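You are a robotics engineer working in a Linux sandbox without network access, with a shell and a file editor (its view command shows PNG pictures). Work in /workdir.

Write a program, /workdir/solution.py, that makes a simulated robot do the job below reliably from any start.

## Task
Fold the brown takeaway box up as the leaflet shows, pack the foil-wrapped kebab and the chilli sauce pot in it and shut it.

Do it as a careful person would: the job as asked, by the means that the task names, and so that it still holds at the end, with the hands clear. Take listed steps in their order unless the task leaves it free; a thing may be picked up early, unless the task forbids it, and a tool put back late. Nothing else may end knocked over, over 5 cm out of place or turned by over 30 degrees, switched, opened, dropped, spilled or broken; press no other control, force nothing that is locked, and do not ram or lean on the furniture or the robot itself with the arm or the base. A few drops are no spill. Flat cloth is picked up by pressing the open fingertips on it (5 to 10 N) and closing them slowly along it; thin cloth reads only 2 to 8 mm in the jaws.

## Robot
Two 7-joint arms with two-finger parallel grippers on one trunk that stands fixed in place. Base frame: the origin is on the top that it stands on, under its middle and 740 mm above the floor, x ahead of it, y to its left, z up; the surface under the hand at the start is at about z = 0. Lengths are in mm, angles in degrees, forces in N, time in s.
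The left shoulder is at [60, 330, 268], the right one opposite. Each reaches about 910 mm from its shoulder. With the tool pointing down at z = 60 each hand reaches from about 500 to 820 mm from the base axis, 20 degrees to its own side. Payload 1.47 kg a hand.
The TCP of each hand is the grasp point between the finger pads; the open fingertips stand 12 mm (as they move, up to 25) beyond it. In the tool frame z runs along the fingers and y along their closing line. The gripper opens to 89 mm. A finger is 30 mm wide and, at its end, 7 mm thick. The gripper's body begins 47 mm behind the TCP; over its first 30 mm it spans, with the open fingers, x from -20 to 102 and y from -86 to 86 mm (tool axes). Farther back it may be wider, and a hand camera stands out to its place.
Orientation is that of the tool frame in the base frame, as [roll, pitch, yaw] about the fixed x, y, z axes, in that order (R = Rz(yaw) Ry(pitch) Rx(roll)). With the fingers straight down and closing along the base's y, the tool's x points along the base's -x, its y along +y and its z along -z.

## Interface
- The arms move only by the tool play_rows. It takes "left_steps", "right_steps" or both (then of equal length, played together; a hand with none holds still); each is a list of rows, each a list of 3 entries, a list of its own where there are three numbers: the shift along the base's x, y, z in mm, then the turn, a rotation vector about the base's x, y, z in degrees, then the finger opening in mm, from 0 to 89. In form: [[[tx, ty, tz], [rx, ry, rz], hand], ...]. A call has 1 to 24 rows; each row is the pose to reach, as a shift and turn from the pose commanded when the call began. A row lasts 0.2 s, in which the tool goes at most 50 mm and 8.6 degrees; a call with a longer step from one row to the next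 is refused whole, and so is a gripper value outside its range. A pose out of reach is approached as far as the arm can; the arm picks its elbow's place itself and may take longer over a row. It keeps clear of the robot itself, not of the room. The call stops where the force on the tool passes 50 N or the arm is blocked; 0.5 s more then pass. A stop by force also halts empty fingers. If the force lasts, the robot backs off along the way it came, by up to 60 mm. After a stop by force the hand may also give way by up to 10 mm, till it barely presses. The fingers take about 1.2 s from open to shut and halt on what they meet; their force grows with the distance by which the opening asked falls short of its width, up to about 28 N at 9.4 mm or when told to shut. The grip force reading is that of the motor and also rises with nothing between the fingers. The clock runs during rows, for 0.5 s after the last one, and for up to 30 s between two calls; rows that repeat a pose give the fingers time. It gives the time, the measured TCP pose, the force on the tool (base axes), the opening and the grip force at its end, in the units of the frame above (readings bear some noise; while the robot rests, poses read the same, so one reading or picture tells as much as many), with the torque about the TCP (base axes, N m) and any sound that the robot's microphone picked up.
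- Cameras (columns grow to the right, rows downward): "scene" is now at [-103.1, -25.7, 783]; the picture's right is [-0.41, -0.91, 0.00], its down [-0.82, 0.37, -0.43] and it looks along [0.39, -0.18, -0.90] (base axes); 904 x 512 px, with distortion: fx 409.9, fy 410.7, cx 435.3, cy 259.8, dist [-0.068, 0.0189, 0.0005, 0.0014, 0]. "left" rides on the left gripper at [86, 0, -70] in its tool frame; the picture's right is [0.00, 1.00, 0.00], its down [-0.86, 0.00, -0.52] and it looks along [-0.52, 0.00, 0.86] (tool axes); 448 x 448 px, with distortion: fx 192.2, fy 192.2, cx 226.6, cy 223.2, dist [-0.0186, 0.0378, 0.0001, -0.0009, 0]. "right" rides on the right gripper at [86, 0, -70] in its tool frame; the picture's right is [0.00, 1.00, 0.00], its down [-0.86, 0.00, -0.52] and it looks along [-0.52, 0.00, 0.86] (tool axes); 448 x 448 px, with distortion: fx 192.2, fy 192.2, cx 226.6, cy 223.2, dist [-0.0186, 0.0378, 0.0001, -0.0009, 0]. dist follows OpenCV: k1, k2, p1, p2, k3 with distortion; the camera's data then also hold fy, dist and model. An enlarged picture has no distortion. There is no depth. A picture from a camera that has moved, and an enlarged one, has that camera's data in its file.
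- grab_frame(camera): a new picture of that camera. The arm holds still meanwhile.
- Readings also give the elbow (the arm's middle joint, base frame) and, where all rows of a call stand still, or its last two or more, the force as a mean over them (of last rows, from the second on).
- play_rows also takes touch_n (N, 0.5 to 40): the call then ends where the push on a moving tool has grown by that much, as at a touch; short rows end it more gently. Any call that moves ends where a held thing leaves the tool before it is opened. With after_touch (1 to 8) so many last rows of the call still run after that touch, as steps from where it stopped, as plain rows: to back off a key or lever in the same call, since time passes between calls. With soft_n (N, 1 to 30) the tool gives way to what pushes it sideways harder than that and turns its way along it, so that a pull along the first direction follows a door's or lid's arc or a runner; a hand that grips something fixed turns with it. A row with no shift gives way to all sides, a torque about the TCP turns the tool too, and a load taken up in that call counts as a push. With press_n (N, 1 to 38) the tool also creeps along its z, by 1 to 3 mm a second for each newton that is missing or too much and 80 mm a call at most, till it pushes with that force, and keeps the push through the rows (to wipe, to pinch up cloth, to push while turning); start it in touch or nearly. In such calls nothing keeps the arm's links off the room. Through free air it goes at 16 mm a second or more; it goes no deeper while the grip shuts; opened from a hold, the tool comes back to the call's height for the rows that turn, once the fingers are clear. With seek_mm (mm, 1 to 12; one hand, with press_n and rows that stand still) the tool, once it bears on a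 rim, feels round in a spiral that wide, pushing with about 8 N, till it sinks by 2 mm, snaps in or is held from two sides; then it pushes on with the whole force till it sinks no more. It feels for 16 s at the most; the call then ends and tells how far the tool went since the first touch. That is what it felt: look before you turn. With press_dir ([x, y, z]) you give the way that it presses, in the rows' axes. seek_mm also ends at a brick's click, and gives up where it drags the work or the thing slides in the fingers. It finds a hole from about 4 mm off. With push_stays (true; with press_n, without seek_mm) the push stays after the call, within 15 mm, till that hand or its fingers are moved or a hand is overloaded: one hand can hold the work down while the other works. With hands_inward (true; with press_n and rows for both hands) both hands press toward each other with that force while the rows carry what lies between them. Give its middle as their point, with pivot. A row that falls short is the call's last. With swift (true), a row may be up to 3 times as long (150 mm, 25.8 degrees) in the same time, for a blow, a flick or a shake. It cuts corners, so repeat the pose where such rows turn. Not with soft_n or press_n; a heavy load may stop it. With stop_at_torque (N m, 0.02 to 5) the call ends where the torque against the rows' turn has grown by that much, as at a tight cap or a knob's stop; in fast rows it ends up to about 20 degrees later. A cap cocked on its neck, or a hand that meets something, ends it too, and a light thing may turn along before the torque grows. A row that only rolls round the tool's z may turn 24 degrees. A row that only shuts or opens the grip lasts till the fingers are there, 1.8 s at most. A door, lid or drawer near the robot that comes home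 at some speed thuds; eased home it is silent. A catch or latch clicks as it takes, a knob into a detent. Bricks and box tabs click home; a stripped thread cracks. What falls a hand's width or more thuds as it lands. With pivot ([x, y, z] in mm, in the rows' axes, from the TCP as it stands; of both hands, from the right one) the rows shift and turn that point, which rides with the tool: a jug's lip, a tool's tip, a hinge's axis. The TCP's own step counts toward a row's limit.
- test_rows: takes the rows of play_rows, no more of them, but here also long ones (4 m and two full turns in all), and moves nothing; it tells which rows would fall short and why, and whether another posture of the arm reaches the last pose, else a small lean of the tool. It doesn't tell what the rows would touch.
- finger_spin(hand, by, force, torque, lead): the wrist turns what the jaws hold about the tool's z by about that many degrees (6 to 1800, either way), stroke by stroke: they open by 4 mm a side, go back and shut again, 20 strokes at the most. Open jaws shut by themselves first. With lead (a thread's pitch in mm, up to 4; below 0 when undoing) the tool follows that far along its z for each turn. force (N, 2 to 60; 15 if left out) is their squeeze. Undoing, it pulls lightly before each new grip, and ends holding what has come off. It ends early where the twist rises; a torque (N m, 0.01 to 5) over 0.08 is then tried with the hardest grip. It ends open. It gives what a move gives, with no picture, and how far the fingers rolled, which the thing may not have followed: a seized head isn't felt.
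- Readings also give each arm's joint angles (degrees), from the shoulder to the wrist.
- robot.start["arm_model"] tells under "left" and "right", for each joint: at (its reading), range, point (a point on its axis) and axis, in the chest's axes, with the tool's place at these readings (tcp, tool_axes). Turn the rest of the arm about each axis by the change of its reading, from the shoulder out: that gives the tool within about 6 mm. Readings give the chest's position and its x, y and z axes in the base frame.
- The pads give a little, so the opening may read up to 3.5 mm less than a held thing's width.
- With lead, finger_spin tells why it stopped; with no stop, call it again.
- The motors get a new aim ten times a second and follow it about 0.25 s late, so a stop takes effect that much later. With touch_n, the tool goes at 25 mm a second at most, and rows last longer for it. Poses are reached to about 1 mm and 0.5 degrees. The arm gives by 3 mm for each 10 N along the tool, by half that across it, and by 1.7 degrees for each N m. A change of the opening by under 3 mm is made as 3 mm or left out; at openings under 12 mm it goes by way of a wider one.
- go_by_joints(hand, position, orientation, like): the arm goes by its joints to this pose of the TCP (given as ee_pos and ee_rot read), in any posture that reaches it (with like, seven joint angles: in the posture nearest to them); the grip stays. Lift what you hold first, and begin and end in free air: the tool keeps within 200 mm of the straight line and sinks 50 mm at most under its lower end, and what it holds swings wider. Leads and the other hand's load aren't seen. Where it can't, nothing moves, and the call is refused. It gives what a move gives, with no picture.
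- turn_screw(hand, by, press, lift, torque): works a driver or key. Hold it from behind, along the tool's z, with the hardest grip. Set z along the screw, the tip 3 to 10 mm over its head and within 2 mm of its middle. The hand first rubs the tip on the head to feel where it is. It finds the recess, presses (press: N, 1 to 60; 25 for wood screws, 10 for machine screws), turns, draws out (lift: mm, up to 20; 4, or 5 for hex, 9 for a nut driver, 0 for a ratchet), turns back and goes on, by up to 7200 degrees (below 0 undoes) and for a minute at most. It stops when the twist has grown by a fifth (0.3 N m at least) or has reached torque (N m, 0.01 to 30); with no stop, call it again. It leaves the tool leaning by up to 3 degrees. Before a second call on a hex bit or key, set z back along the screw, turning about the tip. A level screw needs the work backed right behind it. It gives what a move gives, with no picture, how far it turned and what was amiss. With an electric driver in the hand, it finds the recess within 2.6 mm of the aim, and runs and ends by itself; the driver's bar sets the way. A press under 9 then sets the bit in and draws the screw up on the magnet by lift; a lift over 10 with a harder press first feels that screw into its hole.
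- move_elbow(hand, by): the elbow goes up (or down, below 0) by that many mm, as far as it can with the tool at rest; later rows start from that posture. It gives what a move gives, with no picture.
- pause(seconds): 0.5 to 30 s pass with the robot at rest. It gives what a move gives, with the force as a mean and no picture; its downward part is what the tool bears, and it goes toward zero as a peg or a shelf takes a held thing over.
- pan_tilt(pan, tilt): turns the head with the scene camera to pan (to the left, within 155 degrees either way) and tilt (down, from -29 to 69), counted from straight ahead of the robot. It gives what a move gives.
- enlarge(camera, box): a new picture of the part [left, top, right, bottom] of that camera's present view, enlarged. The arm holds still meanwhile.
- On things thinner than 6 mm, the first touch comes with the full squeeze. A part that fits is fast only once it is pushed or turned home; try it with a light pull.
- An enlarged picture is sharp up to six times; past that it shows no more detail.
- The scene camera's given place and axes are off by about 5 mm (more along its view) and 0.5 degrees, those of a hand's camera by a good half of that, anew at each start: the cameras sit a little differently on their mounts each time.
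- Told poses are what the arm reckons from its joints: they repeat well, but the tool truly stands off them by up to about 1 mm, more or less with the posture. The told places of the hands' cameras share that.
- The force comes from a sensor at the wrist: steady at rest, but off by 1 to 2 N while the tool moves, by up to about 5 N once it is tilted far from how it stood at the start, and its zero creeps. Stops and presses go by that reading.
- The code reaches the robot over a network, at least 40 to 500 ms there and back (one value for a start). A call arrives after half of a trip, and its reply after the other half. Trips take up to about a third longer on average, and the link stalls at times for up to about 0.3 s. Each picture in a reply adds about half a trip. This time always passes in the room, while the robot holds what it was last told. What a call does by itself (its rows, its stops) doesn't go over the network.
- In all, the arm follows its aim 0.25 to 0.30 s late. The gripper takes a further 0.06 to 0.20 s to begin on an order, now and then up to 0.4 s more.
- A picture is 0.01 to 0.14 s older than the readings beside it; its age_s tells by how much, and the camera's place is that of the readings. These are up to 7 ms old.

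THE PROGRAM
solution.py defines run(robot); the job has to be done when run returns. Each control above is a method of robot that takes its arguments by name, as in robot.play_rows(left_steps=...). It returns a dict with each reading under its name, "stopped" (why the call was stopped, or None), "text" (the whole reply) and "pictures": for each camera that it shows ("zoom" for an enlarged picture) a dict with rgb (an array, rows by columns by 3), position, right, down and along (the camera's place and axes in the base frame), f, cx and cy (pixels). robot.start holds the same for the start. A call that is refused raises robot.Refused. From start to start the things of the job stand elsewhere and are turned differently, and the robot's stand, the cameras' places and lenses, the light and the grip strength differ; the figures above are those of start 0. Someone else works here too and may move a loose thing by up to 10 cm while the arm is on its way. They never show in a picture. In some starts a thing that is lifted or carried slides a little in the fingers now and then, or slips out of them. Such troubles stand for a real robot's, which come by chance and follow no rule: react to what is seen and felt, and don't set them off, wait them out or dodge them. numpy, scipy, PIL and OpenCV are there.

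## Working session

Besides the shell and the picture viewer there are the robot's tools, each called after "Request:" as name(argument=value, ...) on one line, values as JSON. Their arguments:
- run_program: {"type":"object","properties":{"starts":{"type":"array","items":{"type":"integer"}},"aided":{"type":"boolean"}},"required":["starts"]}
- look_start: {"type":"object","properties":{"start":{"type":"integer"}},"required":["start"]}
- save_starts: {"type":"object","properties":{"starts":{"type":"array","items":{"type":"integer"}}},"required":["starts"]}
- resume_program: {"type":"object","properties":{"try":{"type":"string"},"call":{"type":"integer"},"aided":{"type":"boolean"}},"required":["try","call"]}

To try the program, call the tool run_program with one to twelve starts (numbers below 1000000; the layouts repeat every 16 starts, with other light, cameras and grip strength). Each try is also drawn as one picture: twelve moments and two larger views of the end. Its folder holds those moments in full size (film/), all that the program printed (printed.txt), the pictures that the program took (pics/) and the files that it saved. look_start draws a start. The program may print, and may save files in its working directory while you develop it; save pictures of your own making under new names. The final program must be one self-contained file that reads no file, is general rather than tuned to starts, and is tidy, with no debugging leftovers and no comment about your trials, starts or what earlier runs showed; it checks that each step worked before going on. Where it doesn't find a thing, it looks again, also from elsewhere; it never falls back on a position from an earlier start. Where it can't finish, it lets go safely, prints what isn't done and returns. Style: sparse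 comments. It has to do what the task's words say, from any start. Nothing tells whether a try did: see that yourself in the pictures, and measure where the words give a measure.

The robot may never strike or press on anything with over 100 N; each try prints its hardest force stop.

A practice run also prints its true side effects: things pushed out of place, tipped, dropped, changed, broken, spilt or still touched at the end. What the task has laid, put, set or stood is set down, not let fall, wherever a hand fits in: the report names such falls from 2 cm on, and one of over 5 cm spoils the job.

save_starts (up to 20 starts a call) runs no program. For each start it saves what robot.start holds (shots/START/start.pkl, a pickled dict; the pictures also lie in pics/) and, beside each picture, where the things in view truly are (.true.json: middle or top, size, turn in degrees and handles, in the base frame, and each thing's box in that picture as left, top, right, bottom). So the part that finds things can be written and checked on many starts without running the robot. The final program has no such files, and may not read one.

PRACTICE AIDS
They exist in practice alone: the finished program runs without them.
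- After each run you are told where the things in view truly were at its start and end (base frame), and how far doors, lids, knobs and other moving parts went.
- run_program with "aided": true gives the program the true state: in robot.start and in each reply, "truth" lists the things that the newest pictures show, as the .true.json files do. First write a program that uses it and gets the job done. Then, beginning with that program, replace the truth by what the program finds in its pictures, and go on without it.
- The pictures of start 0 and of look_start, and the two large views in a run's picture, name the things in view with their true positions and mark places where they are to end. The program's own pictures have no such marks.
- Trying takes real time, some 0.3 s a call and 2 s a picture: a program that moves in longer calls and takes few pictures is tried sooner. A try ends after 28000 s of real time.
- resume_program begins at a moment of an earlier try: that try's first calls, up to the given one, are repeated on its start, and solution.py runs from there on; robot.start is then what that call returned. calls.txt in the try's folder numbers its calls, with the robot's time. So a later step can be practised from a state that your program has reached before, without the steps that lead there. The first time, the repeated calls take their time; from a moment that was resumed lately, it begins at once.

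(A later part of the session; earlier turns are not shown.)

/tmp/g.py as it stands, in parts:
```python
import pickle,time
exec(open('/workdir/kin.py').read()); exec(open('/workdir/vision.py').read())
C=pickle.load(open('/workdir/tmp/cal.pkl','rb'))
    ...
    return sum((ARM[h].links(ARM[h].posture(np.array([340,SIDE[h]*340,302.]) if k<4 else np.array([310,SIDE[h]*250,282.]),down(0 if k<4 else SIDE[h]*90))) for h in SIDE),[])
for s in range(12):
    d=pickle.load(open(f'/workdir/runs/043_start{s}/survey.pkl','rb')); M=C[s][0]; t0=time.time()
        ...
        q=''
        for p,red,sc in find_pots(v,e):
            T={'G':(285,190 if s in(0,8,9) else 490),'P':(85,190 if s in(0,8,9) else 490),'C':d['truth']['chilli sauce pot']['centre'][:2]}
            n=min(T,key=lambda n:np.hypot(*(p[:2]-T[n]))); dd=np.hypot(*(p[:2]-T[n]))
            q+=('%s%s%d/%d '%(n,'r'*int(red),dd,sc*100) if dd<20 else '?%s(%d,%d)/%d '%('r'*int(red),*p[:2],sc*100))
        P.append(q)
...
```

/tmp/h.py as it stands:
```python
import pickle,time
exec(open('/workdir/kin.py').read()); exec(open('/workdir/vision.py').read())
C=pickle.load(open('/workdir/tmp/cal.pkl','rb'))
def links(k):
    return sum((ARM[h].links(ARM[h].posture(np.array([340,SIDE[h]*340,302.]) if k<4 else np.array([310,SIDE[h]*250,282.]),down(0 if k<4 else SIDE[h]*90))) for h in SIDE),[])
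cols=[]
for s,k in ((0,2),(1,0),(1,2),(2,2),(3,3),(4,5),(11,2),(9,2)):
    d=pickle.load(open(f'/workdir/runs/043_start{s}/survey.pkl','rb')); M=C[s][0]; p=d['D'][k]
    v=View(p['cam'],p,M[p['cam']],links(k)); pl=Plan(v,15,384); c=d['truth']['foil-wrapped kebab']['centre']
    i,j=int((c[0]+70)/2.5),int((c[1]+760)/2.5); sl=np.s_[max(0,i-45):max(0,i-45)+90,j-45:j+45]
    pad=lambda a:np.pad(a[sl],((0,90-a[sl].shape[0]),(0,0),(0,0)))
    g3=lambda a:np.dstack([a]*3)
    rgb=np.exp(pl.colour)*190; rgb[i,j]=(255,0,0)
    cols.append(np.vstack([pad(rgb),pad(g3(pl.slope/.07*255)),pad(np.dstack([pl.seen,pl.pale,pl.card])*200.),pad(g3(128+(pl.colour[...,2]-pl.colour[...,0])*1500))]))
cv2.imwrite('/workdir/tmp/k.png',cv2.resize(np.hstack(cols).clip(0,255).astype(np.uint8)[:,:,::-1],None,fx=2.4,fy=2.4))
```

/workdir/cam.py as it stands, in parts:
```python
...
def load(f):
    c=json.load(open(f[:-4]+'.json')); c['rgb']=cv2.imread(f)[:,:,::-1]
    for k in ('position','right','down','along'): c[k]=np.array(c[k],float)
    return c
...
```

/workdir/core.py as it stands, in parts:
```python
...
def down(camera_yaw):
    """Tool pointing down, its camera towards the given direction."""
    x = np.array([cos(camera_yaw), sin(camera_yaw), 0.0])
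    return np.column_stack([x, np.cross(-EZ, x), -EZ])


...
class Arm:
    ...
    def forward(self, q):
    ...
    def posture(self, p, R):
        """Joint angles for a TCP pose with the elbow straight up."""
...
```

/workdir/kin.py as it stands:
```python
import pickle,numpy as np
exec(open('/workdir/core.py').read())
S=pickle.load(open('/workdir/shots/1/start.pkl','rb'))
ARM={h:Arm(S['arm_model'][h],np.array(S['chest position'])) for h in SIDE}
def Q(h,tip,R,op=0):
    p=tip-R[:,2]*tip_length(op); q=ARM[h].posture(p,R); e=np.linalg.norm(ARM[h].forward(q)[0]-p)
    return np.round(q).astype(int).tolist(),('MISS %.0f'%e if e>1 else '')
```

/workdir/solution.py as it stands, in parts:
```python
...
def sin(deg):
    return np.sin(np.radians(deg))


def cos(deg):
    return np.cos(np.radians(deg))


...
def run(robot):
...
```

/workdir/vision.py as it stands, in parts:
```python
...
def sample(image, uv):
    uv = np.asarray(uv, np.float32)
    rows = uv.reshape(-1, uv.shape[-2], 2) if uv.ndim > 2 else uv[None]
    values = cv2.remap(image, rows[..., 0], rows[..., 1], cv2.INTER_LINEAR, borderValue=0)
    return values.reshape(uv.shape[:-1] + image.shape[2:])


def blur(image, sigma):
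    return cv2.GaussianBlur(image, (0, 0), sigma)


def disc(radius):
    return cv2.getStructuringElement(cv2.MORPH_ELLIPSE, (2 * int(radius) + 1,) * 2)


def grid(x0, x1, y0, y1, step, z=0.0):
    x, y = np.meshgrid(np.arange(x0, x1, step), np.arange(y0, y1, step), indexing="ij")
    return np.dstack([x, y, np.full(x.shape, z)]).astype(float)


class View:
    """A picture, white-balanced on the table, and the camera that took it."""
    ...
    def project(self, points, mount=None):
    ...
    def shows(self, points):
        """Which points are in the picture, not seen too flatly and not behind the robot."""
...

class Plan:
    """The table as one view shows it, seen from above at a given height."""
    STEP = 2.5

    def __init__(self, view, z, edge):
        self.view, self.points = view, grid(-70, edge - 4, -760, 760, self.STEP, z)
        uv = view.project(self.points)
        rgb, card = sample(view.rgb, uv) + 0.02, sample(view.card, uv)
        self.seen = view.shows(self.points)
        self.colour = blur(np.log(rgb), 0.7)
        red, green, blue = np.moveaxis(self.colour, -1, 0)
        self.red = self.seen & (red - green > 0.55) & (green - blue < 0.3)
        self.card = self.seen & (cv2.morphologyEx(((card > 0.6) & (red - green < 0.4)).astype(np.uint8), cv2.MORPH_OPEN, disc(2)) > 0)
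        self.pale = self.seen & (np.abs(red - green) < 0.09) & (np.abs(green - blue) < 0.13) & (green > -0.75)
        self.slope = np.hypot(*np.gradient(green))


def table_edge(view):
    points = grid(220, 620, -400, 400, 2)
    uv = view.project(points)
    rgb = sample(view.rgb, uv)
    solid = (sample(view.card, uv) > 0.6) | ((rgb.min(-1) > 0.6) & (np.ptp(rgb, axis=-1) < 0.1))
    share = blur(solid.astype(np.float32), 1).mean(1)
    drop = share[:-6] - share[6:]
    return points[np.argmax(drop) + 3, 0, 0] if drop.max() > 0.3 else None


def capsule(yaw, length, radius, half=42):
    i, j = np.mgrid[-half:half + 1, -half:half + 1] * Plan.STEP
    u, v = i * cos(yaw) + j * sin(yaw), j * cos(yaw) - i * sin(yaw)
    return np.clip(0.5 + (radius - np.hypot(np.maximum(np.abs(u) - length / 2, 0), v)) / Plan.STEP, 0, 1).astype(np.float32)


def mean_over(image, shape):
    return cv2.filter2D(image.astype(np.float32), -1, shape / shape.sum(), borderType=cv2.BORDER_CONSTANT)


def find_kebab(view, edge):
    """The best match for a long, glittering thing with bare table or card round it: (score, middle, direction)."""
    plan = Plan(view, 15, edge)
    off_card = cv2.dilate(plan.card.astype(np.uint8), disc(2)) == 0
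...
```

View /workdir/tmp/k.png

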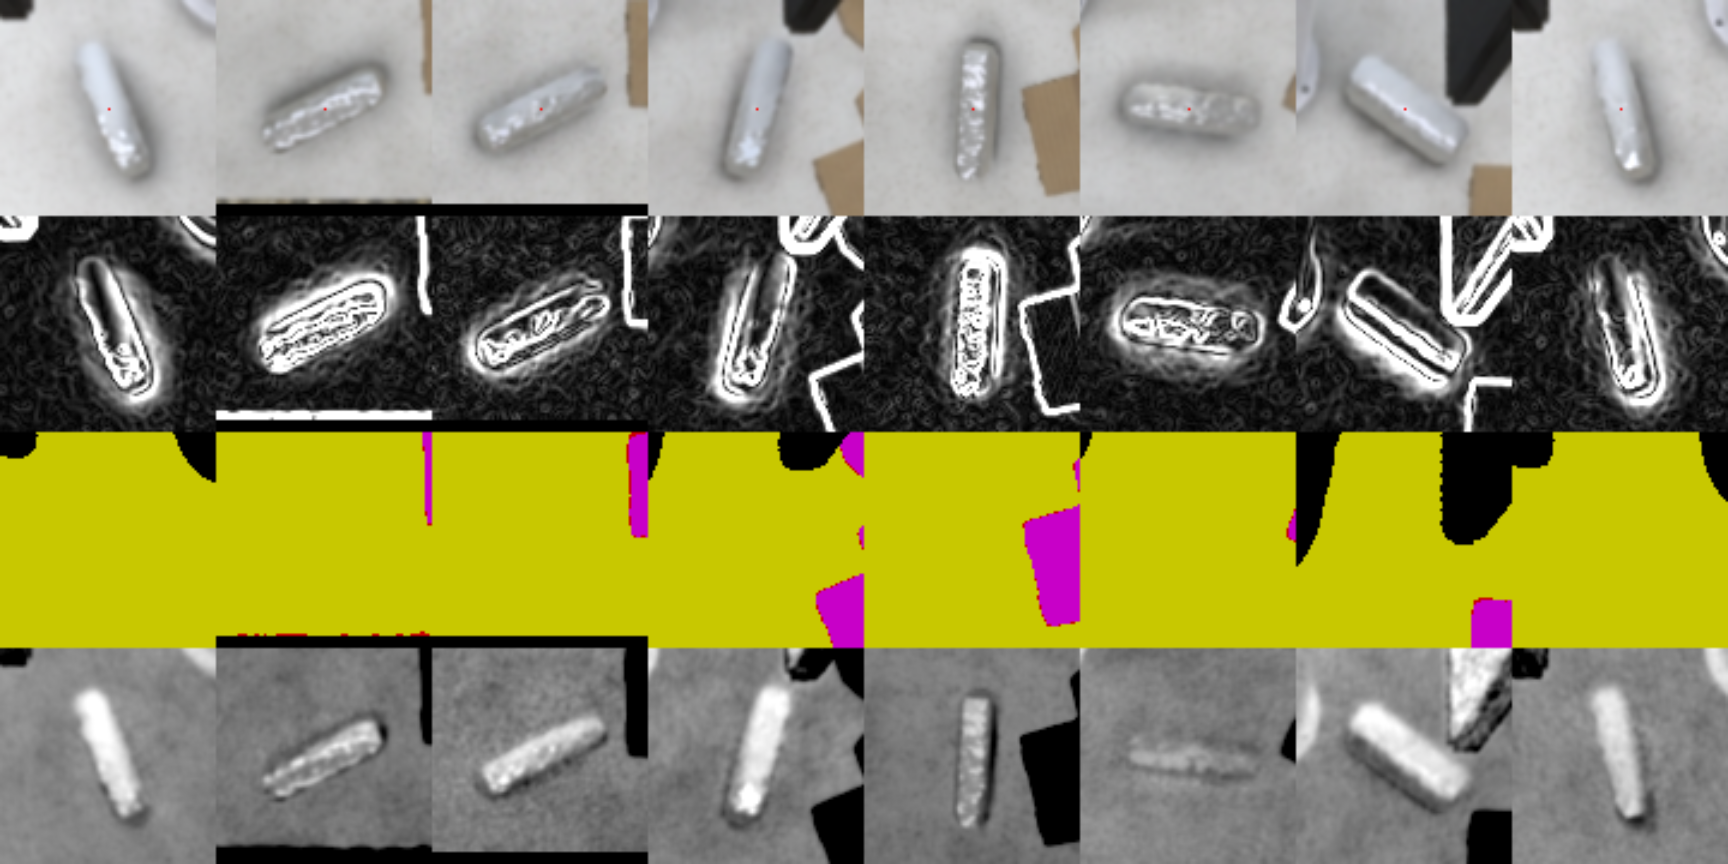

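```bash
cd /workdir && python3 - <<'EOF'
s=open('/tmp/h.py').read()
i=s.index('cols=[]')
s=s[:i]+'''cols=[]
for s,k in ((0,0),(0,1),(0,4),(1,0),(1,1),(2,0),(2,1),(2,3),(3,0),(4,0),(4,1),(8,1),(8,3),(9,0),(9,1),(11,1)):
    d=pickle.load(open(f'/workdir/runs/043_start{s}/survey.pkl','rb')); M=C[s][0]; p=d['D'][k]
    v=View(p['cam'],p,M[p['cam']],links(k)); pl=Plan(v,28,384); c=(285,190 if s in (0,8,9) else 490)
    i,j=int((c[0]+70)/2.5),int((c[1]+760)/2.5); sl=np.s_[i-20:i+20,j-20:j+20]
    g3=lambda a:np.dstack([a]*3)
    rgb=np.exp(pl.colour)*190
    cols.append(np.vstack([rgb[sl],g3(pl.slope/.07*255)[sl],(np.dstack([pl.seen,pl.pale,pl.card])*200.)[sl],g3(128+(pl.colour[...,2]-pl.colour[...,0])*1500)[sl]]))
cv2.imwrite('/workdir/tmp/k.png',cv2.resize(np.hstack(cols).clip(0,255).astype(np.uint8)[:,:,::-1],None,fx=2.6,fy=2.6))
'''
exec(s)
EOF
```

```text
(no output)
```

View /workdir/tmp/k.png

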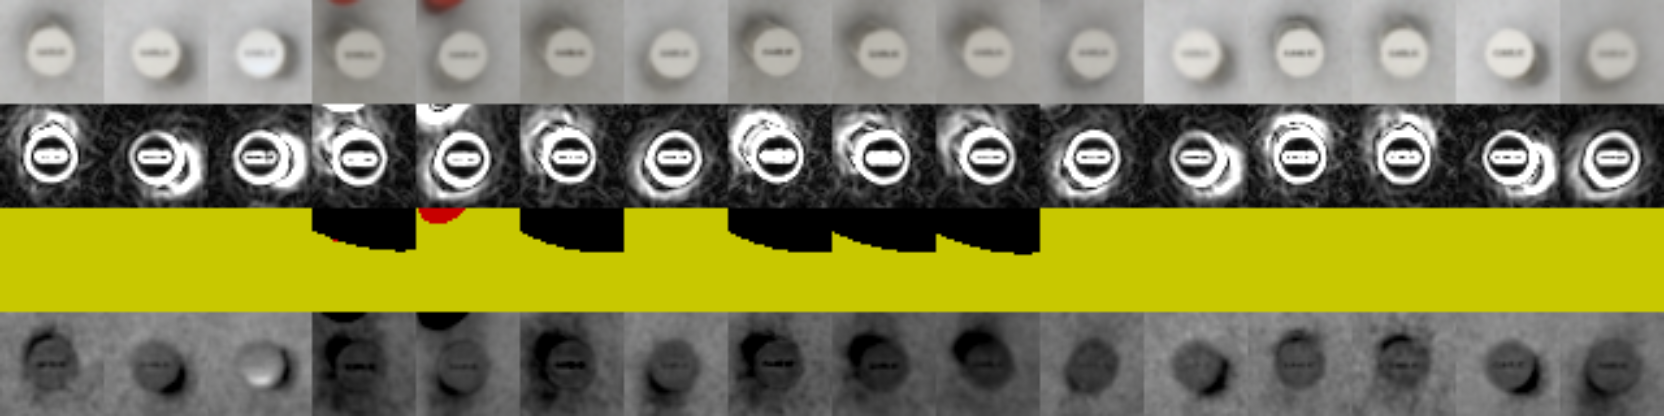

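```bash
cd /workdir && python3 - <<'EOF'
s=open('vision.py').read()
s=s[:s.index('class Plan:')]+'''class Plan:
    """The table as one view shows it, seen from above at a given height."""
    STEP = 2.5

    def __init__(self, view, z, edge):
        self.points = grid(-40, edge - 4, -740, 740, self.STEP, z)
        uv, self.seen = view.project(self.points), view.shows(self.points)
        red, green, blue = np.moveaxis(blur(np.log(sample(view.rgb, uv) + 0.02), 0.7), -1, 0)
        self.light, self.cool = green, blue - red
        self.red = self.seen & (red - green > 0.45) & (green - blue < 0.3)
        self.green = self.seen & (green - red > 0.12) & (green - blue > 0.25)
        self.card = self.seen & (sample(view.card, uv) > 0.6) & (red - green < 0.4)
        self.pale = self.seen & (np.abs(red - green) < 0.09) & (np.abs(green - blue) < 0.13) & (green > -0.75)

    def peak(self, score):
        cell = np.unravel_index(np.argmax(score), score.shape)
        return score[cell], self.points[cell] * [1, 1, 0]


def table_edge(view):
    points = grid(220, 620, -400, 400, 2)
    uv = view.project(points)
    rgb = sample(view.rgb, uv)
    solid = (sample(view.card, uv) > 0.6) | ((rgb.min(-1) > 0.6) & (np.ptp(rgb, axis=-1) < 0.1))
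    share = blur(solid.astype(np.float32), 1).mean(1)
    drop = share[:-6] - share[6:]
    return points[np.argmax(drop) + 3, 0, 0] if drop.max() > 0.3 else None


def patch(yaw, u0, u1, v0, v1):
    i, j = np.mgrid[-36:37, -36:37] * Plan.STEP
    u, v = i * cos(yaw) + j * sin(yaw), j * cos(yaw) - i * sin(yaw)
    return np.clip(0.5 + np.minimum(np.minimum(u - u0, u1 - u), np.minimum(v - v0, v1 - v)) / Plan.STEP, 0, 1)


def mean_over(image, shape):
    return cv2.filter2D(image.astype(np.float32), -1, np.float32(shape / shape.sum()), borderType=cv2.BORDER_CONSTANT)


def find_kebab(view, edge):
    """The best match for a foil roll, whose top is lighter and bluer than all round it: (score, middle, direction)."""
    plan = Plan(view, 23, edge)
    pale = cv2.erode(plan.pale.astype(np.uint8), disc(1)).astype(np.float32)
    sheen = plan.light + 5 * plan.cool
    sheen = pale * np.clip(sheen - blur(sheen * pale, 16) / (blur(pale, 16) + 1e-3), -0.3, 0.3)
    on_table = mean_over(plan.pale | plan.card | ~plan.seen, patch(0, -80, 80, -80, 80)) > 0.8

    def match(yaw):
        top = mean_over(sheen, patch(yaw, -64, 64, -14, 14))
        sides = np.maximum(*(mean_over(sheen, patch(yaw + way, -60, 60, 17, 29)) for way in (0, 180)))
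        ends = np.mean([mean_over(sheen, patch(yaw + way, 68, 80, -14, 14)) for way in (0, 180)], axis=0)
        return *plan.peak(on_table * (top - 0.7 * sides - 0.3 * ends)), yaw

    yaw = max(map(match, range(0, 180, 10)), key=lambda found: found[0])[2]
    return max(map(match, range(yaw - 8, yaw + 9, 2)), key=lambda found: found[0])


def find_pots(view, edge):
    """The sauce pots in view: (colour, middle)."""
    plan, pots = Plan(view, 17, edge), []
    for colour, mask in (("red", plan.red), ("green", plan.green)):
        count, labels = cv2.connectedComponents(cv2.morphologyEx(mask.astype(np.uint8), cv2.MORPH_CLOSE, disc(3)))
        for blob in (labels == i for i in range(1, count)):
            rim = (cv2.dilate(blob.astype(np.uint8), disc(5)) > 0) & ~blob
            if 1100 < blob.sum() * Plan.STEP ** 2 < 3600 and plan.seen[rim].mean() > 0.85 and (plan.pale | plan.card)[rim].mean() > 0.4:
                pots.append((colour, plan.points[blob].mean(0) * [1, 1, 0]))
    plan = Plan(view, POT_HEIGHT, edge)
    cells = np.stack(np.indices(plan.seen.shape)[::-1], -1)
    ways = np.array([(cos(a), sin(a)) for a in range(0, 360, 15)]) / Plan.STEP
    steps = [sample(plan.light * plan.pale - ~plan.pale, cells + 19 * way) - sample(plan.light * plan.seen, cells + 27 * way) for way in ways]
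    score, middle = plan.peak(np.sort(steps, axis=0)[1:5].mean(0))
    return pots + [("white", middle, score)] * int(score > 0.03)
'''
open('vision.py','w').write(s)
s=open('/tmp/g.py').read()
s=s.replace("for p,red,sc in find_pots(v,e):","for col,p,*sc in find_pots(v,e):").replace("d['truth']['chilli sauce pot']['centre'][:2]","CH[s]")
s=s.replace("""q+=('%s%s%d/%d '%(n,'r'*int(red),dd,sc*100) if dd<20 else '?%s(%d,%d)/%d '%('r'*int(red),*p[:2],sc*100))""","""q+=('%s%s%d'%(n,col[0],dd) if dd<20 else '?%s(%d,%d)'%(col[0],*p[:2]))+('/%d '%(sc[0]*100) if sc else ' ')""")
s=s.replace("for s in range(12):","CH=[(33,112),(213,473),(166,462),(191,482),(187,456),(198,460),(159,508),(156,563),(171,158),(158,138),(194,546),(221,621)]\nfor s in range(12):")
open('/tmp/g.py','w').write(s)
EOF
python3 /tmp/g.py
```

```text
0 384.0 0.19 0.11 0.42(-1,0,0) 0.19 0.13 0.07 t4.3
     Cr1 Pg2 Gw3/20 |Pg5 Gw2/11 ||Cr1 Pg2 Gw3/22 |Cr6 Pg6 Gw0/17 |
1 384.0 0.26(0,0,2) 0.10 0.30(-2,-2,2) 0.28(-2,0,2) 0.10 0.29(-2,-2,2) t4.3
     |Cr2 Pg2 Gw7/19 ||||
2 384.0 0.28(0,1,3) 0.08 0.41(0,-3,1) 0.28(0,1,3) 0.10 0.40(-2,-3,1) t4.3
     |Cr3 Pg3 Gw3/17 ||||
3 384.0 0.22(1,1,-1) 0.11 0.30(1,-4,-5) 0.23(-1,1,1) 0.14(36,-14,-31) 0.31(-1,-6,-1) t4.3
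     |Cr2 Pg1 Gw3/17 |||?w(257,-95)/4 |?w(245,-117)/3 
4 386.0 0.25(0,-3,-1) 0.10 0.11(0,-6,1) 0.26(0,1,-1) 0.12(-2,4,-1) 0.18(0,-3,-1) t4.2
     ?w(195,-170)/4 |Cr5 Pg4 Gw0/17 ||||?w(197,-212)/5 
5 384.0 0.27(-1,-2,1) 0.09 0.27(-4,-5,3) 0.27(-1,-2,3) 0.20(1,2,-3) 0.32(-4,-2,1) t4.2
     ?w(307,-110)/5 |Cr4 Pg3 Gw2/17 ||?w(307,-110)/4 ||
6 384.0 0.20(0,2,-3) 0.10 0.30(-2,2,-5) 0.20(-2,2,-1) 0.05 0.36(-2,-2,-3) t4.2
     ?w(200,-260)/5 |Cr3 Pg3 Gw2/20 |?w(252,-250)/4 |?w(197,-262)/4 ||
7 384.0 0.22(4,2,2) 0.08 0.32(-1,-2,2) 0.23(1,2,2) 0.06 0.31(-3,-2,0) t4.3
     |Cr2 Pg2 Gw3/20 ||||
8 386.0 0.19(-7,10,3) 0.11 0.29(-2,0,3) 0.18(-7,10,3) 0.15 0.11(-2,-2,-5) t4.4
     Cr4 Pg3 Gw0/19 |Cr3 Pg2 Gw2/12 |?w(307,-452)/4 |Cr3 Pg2 Gw2/22 |Cr3 Pg3 Gw2/16 |
9 384.0 0.18 0.09 0.34(0,0,0) 0.18 0.13 0.08 t4.4
     Cr3 Pg3 Gw2/18 |Cr4 Pg5 Gw0/13 ||Cr2 Pg2 Gw2/20 |Cr4 Pg4 Gw2/18 |?w(140,-260)/3 
10 382.0 0.40(-5,2,-1) 0.11 0.28(-5,0,-5) 0.38(-5,2,-1) 0.09 0.27(-3,-3,-3) t4.3
     ?w(180,-185)/5 |Cr2 Pg3 Gw2/18 ||?w(70,50)/3 ||?w(180,-212)/3 
11 384.0 0.31(-3,0,-4) 0.11 0.35(-3,0,-4) 0.32(-3,0,-2) 0.12 0.32(0,0,-2) t4.3
     |Cr3 Pg3 Gw2/16 ||||?w(147,-150)/3 
```

```bash
cd /workdir && sed -i 's/    return pots + \[("white", middle, score)\] \* int(score > 0.03)/    return pots + [("white", middle)] * int(score > 0.08)/' vision.py
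grep -rh "heard" runs/037_start1/printed.txt runs/036_start1/printed.txt | head -3; python3 - <<'EOF'
exec(open('/workdir/kin.py').read())
A=ARM['left']
for z in (40,120,200,290):
    print('z',z,' y:',list(range(250,-151,-50)))
    for x in (150,200,250,300,350,400,450):
        r=[]
        for y in range(250,-151,-50):
            q=A.posture(np.array([x,y,z+20.]),down(0)); r.append('%4d/%3d'%(A.forward(q)[2][2][1]-330,q[3]))
        print(x,*r)
EOF
```

```text
   [18] heard: click, click
   [7] heard: click, click
['time_s: 334.4', "left joints allow a turn about the tool's z of: [220.0, -140.0]", 'chest position: [0.0, 0.0, 268.1]', 'chest axes: [[1.0, 0.0, 0.0001], [0.0, 1.0, 0.0], [-0.0001, 0.0, 1.0]]', 'head pan, tilt: [19.8, 63.1]', 'heard: click, click']
z 40  y: [250, 200, 150, 100, 50, 0, -50, -100, -150]
150  177/198  217/189  169/181  115/172   67/164   23/154  -15/145  -53/134  -89/124
200  128/189  140/183  117/176   83/168   46/160    9/151  -26/142  -61/132  -95/121
250   70/180   82/176   73/170   51/163   23/155   -7/147  -39/138  -71/128 -103/117
300   36/171   44/168   38/162   23/156    1/149  -24/141  -52/132  -82/123 -113/112
350   16/162   19/159   13/154    0/149  -18/142  -41/134  -66/126  -94/116 -123/106
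400    4/153    2/150   -5/146  -18/141  -35/134  -56/127  -79/119 -105/109 -133/ 98
450   -4/143  -10/140  -19/137  -32/132  -49/125  -69/118  -92/110 -117/100 -144/ 89
z 120  y: [250, 200, 150, 100, 50, 0, -50, -100, -150]
150  194/182  232/178  218/173  178/166  131/158   84/150   38/141   -5/131  -47/120
200  139/178  173/174  168/169  142/163  105/155   65/147   24/138  -16/128  -56/117
250   92/172  119/169  120/164  103/158   75/151   42/143    6/134  -29/124  -67/114
300   58/165   77/162   79/157   67/152   46/145   18/137  -12/129  -45/119  -80/108
350   34/157   46/154   46/150   36/145   19/138   -4/131  -31/122  -62/113  -94/102
400   18/149   23/146   21/142   11/137   -4/131  -25/123  -50/115  -78/106 -109/ 94
450    6/139    6/137    1/133   -8/128  -24/122  -44/115  -67/106  -94/ 97 -124/ 85
z 200  y: [250, 200, 150, 100, 50, 0, -50, -100, -150]
150  193/167  229/165  225/161  199/156  160/149  116/142   71/133   25/124  -20/113
200  137/165  176/162  182/158  164/153  134/146   96/139   55/130   13/121  -30/110
250   96/160  129/158  137/154  126/148  103/142   71/135   35/126   -2/117  -43/107
300   65/155   90/152   97/148   90/143   71/137   45/130   14/122  -21/112  -59/101
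350   43/148   59/145   64/142   58/137   42/131   19/124   -8/115  -40/106  -76/ 95
400   26/140   35/138   37/134   30/129   15/123   -4/116  -30/108  -60/ 98  -94/ 87
450   13/132   16/129   14/126    6/121   -7/115  -27/108  -51/ 99  -80/ 89 -114/ 77
z 290  y: [250, 200, 150, 100, 50, 0, -50, -100, -150]
150  187/150  220/148  218/145  198/141  166/135  127/128   84/121   38/111   -8/101
200  132/148  170/146  178/143  166/138  141/133  107/126   68/118   25/109  -19/ 98
250   93/145  127/143  138/139  131/135  111/129   83/122   48/114    8/105  -34/ 94
300   65/140   91/138  101/134   97/130   81/124   56/117   25/109  -11/100  -52/ 89
350   44/134   62/132   69/129   65/124   51/118   29/111    1/103  -32/ 94  -71/ 82
400   28/127   39/125   43/122   37/117   24/111    4/104  -22/ 96  -55/ 86  -93/ 73
450   15/119   21/117   20/113   13/109    0/103  -20/ 96  -46/ 87  -78/ 75 -118/ 60
```

```bash
cd /workdir && ls && cat core.py
```

```text
__pycache__
cam.py
coll.py
core.py
dev.py
kin.py
lib0.py
mk.sh
pics
run.py
runs
shots
solution.py
start0
steps.py
tmp
vision.py
import numpy as np
import cv2
from scipy.optimize import least_squares
from scipy.spatial.transform import Rotation

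EX, EY, EZ = np.eye(3)
SIDE = {"left": 1, "right": -1}
OTHER = {"left": "right", "right": "left"}
CARD = 1.8
HALF_X, HALF_Y, WALL, LID = 63.5, 100.5, 60.0, 123.5
POT_RADIUS, POT_HEIGHT = 23.5, 28.0


def unit(v):
    v = np.asarray(v, float)
    return v / np.linalg.norm(v)


def sin(deg):
    return np.sin(np.radians(deg))


def cos(deg):
    return np.cos(np.radians(deg))


def rot(axis, deg):
    return Rotation.from_rotvec(unit(axis) * np.radians(deg)).as_matrix()


def rotvec(R):
    return np.degrees(Rotation.from_matrix(R).as_rotvec())


def down(camera_yaw):
    """Tool pointing down, its camera towards the given direction."""
    x = np.array([cos(camera_yaw), sin(camera_yaw), 0.0])
    return np.column_stack([x, np.cross(-EZ, x), -EZ])


def bearing(v):
    return np.degrees(np.arctan2(v[1], v[0]))


def wrap(deg):
    return (deg + 180) % 360 - 180


def split(R):
    """A tool's rotation as a lean (rotation vector) and the direction of its camera."""
    axis = np.cross(-EZ, R[:, 2])
    lean = axis / max(1e-9, np.linalg.norm(axis)) * np.arctan2(np.linalg.norm(axis), -R[2, 2])
    return np.degrees(lean), bearing(Rotation.from_rotvec(-lean).apply(R[:, 0]))


def tip_length(opening):
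    """How far the fingertips stand beyond the TCP."""
    return -29.9 + np.sqrt(55.2 ** 2 - (opening / 2 - 9.3) ** 2)


class Failed(Exception):
    pass


class Arm:
    def __init__(self, model, chest):
        self.at = np.array(model["at"])
        self.points = np.array(model["point"]) + chest
        self.axes = np.array([unit(a) for a in model["axis"]])
        self.tcp = np.array(model["tcp"]) + chest
        self.tool = Rotation.from_matrix(np.array(model["tool_axes"]).T).as_matrix()
        self.shoulder = self.points[0]

    def outward(self, point):
        return bearing(np.asarray(point)[:2] - self.shoulder[:2])

    def forward(self, q):
        R, t, points, axes = np.eye(3), np.zeros(3), [], []
        turns = Rotation.from_rotvec(self.axes * np.radians(q - self.at)[:, None]).as_matrix()
        for point, axis, turn in zip(self.points, self.axes, turns):
            points.append(R @ point + t)
            axes.append(R @ axis)
            t, R = t + R @ (point - turn @ point), R @ turn
        return R @ self.tcp + t, R @ self.tool, np.array(points), np.array(axes)

    def links(self, q):
        """Balls (middle, radius) that fill the arm."""
        tcp, tool, points, _ = self.forward(np.array(q, float))
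        chain = [self.shoulder * [1, 1, 0], *points[[1, 2, 3, 5, 6]], tcp - 70 * tool[:, 2]]
        return [(self.shoulder, 88)] + [(a + (b - a) * k, 70) for a, b in zip(chain, chain[1:])
                                        for k in np.linspace(0, 1, 2 + int(np.linalg.norm(b - a) // 45))]

    def posture(self, p, R):
        """Joint angles for a TCP pose with the elbow straight up."""
        d = p - self.shoulder
        q = np.array([np.degrees(np.arctan2(d[1], d[0])) * np.sign(self.axes[0][2]), 0, 0, 120, 0, 50, 0.0])
        for _ in range(80):
            tcp, tool, points, axes = self.forward(q)
            error = np.r_[(p - tcp) / 300, np.radians(rotvec(R @ tool.T)), -np.radians(q[2])]
            J = np.vstack([np.cross(axes, tcp - points).T / 300, axes.T, np.eye(7)[2]])
            step = np.linalg.solve(J.T @ J + 1e-4 * np.eye(7), J.T @ error)
            q += np.degrees(step * min(1, 0.4 / max(1e-9, np.abs(step).max())))
            if np.abs(error).max() < 1e-4:
                break
        q[6] = (q[6] + 180) % 360 - 180
        return q


class Hands:
    """Moves the hands through poses (point between the fingertips, rotation, opening)."""

    def __init__(self, robot):
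        self.robot, self.last = robot, robot.start
        chest = np.array(robot.start["chest position"])
        self.arms = {h: Arm(robot.start["arm_model"][h], chest) for h in SIDE}
        self.opening = {h: float(np.clip(round(self.last[h + "_grip_width"]), 0, 89)) for h in SIDE}
        self.aim = {h: self.measured(h) for h in SIDE}

    def call(self, name, **args):
        reply = getattr(self.robot, name)(**args)
        if "left_ee_pos" in reply:
            self.last = reply
        return reply

    def measured(self, hand):
        R = Rotation.from_euler("xyz", self.last[hand + "_ee_rot"], degrees=True).as_matrix()
        return np.array(self.last[hand + "_ee_pos"], float), R

    def sync(self, hand):
        self.aim[hand] = self.measured(hand)

    def force(self, hand):
        return np.array(self.last[hand + "_contact_force"], float)

    def tip(self, hand):
        p, R = self.measured(hand)
        return p + R[:, 2] * tip_length(self.opening[hand])

    def pose(self, hand):
        p, R = self.aim[hand]
        return p + R[:, 2] * tip_length(self.opening[hand]), R, self.opening[hand]

    def _turn(self, hand, start, end):
        """Lean and camera direction at the start, and their change by the way that the wrist can go."""
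        (lean0, yaw0), (lean1, yaw1) = split(start[1]), split(end[1])
        out0, out1 = (self.arms[hand].outward(pose[0]) for pose in (start, end))
        by = wrap(yaw1 - out1) - wrap(yaw0 - out0) + wrap(out1 - out0)
        if abs(by) > 330:
            by = wrap(by)
        return np.r_[lean0[:2], yaw0], np.r_[(lean1 - lean0)[:2], by]

    def _rows(self, paths, step, turn):
        now = {h: self.pose(h) for h in paths}
        rows = {h: [] for h in paths}
        for i in range(max(map(len, paths.values()))):
            goal = {}
            for h, path in paths.items():
                given = (*path[min(i, len(path) - 1)], None, None)
                goal[h] = [old if new is None else new for old, new in zip(now[h], given)]
            shift = {h: np.asarray(goal[h][0], float) - now[h][0] for h in paths}
            turns = {h: self._turn(h, now[h], goal[h]) for h in paths}
            n = max(1, *(int(np.ceil(max(np.linalg.norm(shift[h]) / step,
                                         (np.hypot(*turns[h][1][:2]) + abs(turns[h][1][2])) / turn) - 1e-3))
                         for h in paths))
            for h in paths:
                for k in np.arange(1, n + 1) / n:
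                    a, b, yaw = turns[h][0] + k * turns[h][1]
                    R = Rotation.from_rotvec(np.radians([a, b, 0])).as_matrix() @ down(yaw)
                    opening = now[h][2] + k * (goal[h][2] - now[h][2])
                    rows[h].append((now[h][0] + k * shift[h] - R[:, 2] * tip_length(opening), R, opening))
                now[h] = (now[h][0] + shift[h], goal[h][1], goal[h][2])
        return rows

    def play(self, paths, step=30.0, turn=8.0, loaded=False, **options):
        """Plays the paths together. True if a touch that was asked for ended them."""
        rows = self._rows(paths, step, turn)
        while count := len(next(iter(rows.values()))):
            size = int(np.ceil(count / np.ceil(count / min(24, 170 // turn))))
            steps = {h + "_steps": [[(p - self.aim[h][0]).tolist(), rotvec(R @ self.aim[h][1].T).tolist(), float(g)]
                                    for p, R, g in rows[h][:size]] for h in rows}
            reply = self.call("play_rows", **steps, **options)
            stopped, short = reply["stopped"] or "", "out of reach" in reply["text"]
            for h in rows:
                *self.aim[h], self.opening[h] = rows[h][size - 1]
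                if stopped or short or "press_n" in options:
                    self.sync(h)
            if "as was asked" in stopped:
                return True
            if "held thing left" in stopped and not loaded and not short:
                size = int(np.argmin([sum(np.linalg.norm(rows[h][i][0] - self.aim[h][0]) +
                                          5 * np.linalg.norm(rotvec(rows[h][i][1] @ self.aim[h][1].T)) for h in rows)
                                      for i in range(size)]))
            elif stopped or short:
                raise Failed("the arm stopped: " + (stopped or reply["text"].split("out of reach")[1][:160]))
            rows = {h: rows[h][size:] for h in rows}
        return False

    def move(self, hand, *path, **options):
        return self.play({hand: path}, **options)

    def shift(self, hand, by, **options):
        return self.move(hand, (self.pose(hand)[0] + by,), **options)

    def grip(self, hand, opening):
        p, R = self.aim[hand]
        self.move(hand, (p + R[:, 2] * tip_length(opening), None, opening))

    def swing(self, hand, tip, R):
        """Goes through free air by the joints, into the upright posture."""
        p = np.asarray(tip, float) - R[:, 2] * tip_length(self.opening[hand])
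        reply = self.call("go_by_joints", hand=hand, position=p.tolist(),
                          orientation=Rotation.from_matrix(R).as_euler("xyz", degrees=True).tolist(),
                          like=self.arms[hand].posture(p, R).tolist())
        self.sync(hand)
        if reply["stopped"]:
            raise Failed("the arm stopped: " + reply["stopped"])

    def press(self, hand, newtons, direction=-EZ, stays=False, **extra):
        if stays:
            extra["push_stays"] = True
        self.move(hand, *[(None,)] * 4, press_n=newtons, press_dir=unit(direction).tolist(), **extra)

    def touch(self, hand, by, newtons=1.5, step=1.5):
        return self.shift(hand, by, touch_n=newtons, step=step)

    def leave(self, hand, by):
        """Backs out of a contact, after which the aim and the reading agree again."""
        self.shift(hand, by, step=10)
        self.sync(hand)


class Frame:
    """The box's frame: x towards its front wall, y along its length."""

    def __init__(self, x, y, heading):
        self.origin, self.heading, self.R = np.array([x, y, 0.0]), heading, rot(EZ, heading)

    def at(self, x, y, z):
        return self.origin + self.R @ np.array([x, y, z], float)

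    def world(self, points):
        return self.origin + np.asarray(points) @ self.R.T

    def local(self, point):
        return (np.asarray(point) - self.origin) @ self.R

    def side(self, hand):
        """The sign of y on this hand's side of the box."""
        return SIDE[hand] * (1 if cos(self.heading) > 0 else -1)

    def tool(self, camera_yaw, lean_x=0.0, lean_y=0.0):
        """Tool pointing down, with the wrist leaning towards the box's x and y by so many degrees."""
        lean = Rotation.from_rotvec(np.radians([-lean_y, lean_x, 0.0])).as_matrix()
        return self.R @ lean @ down(camera_yaw)
```

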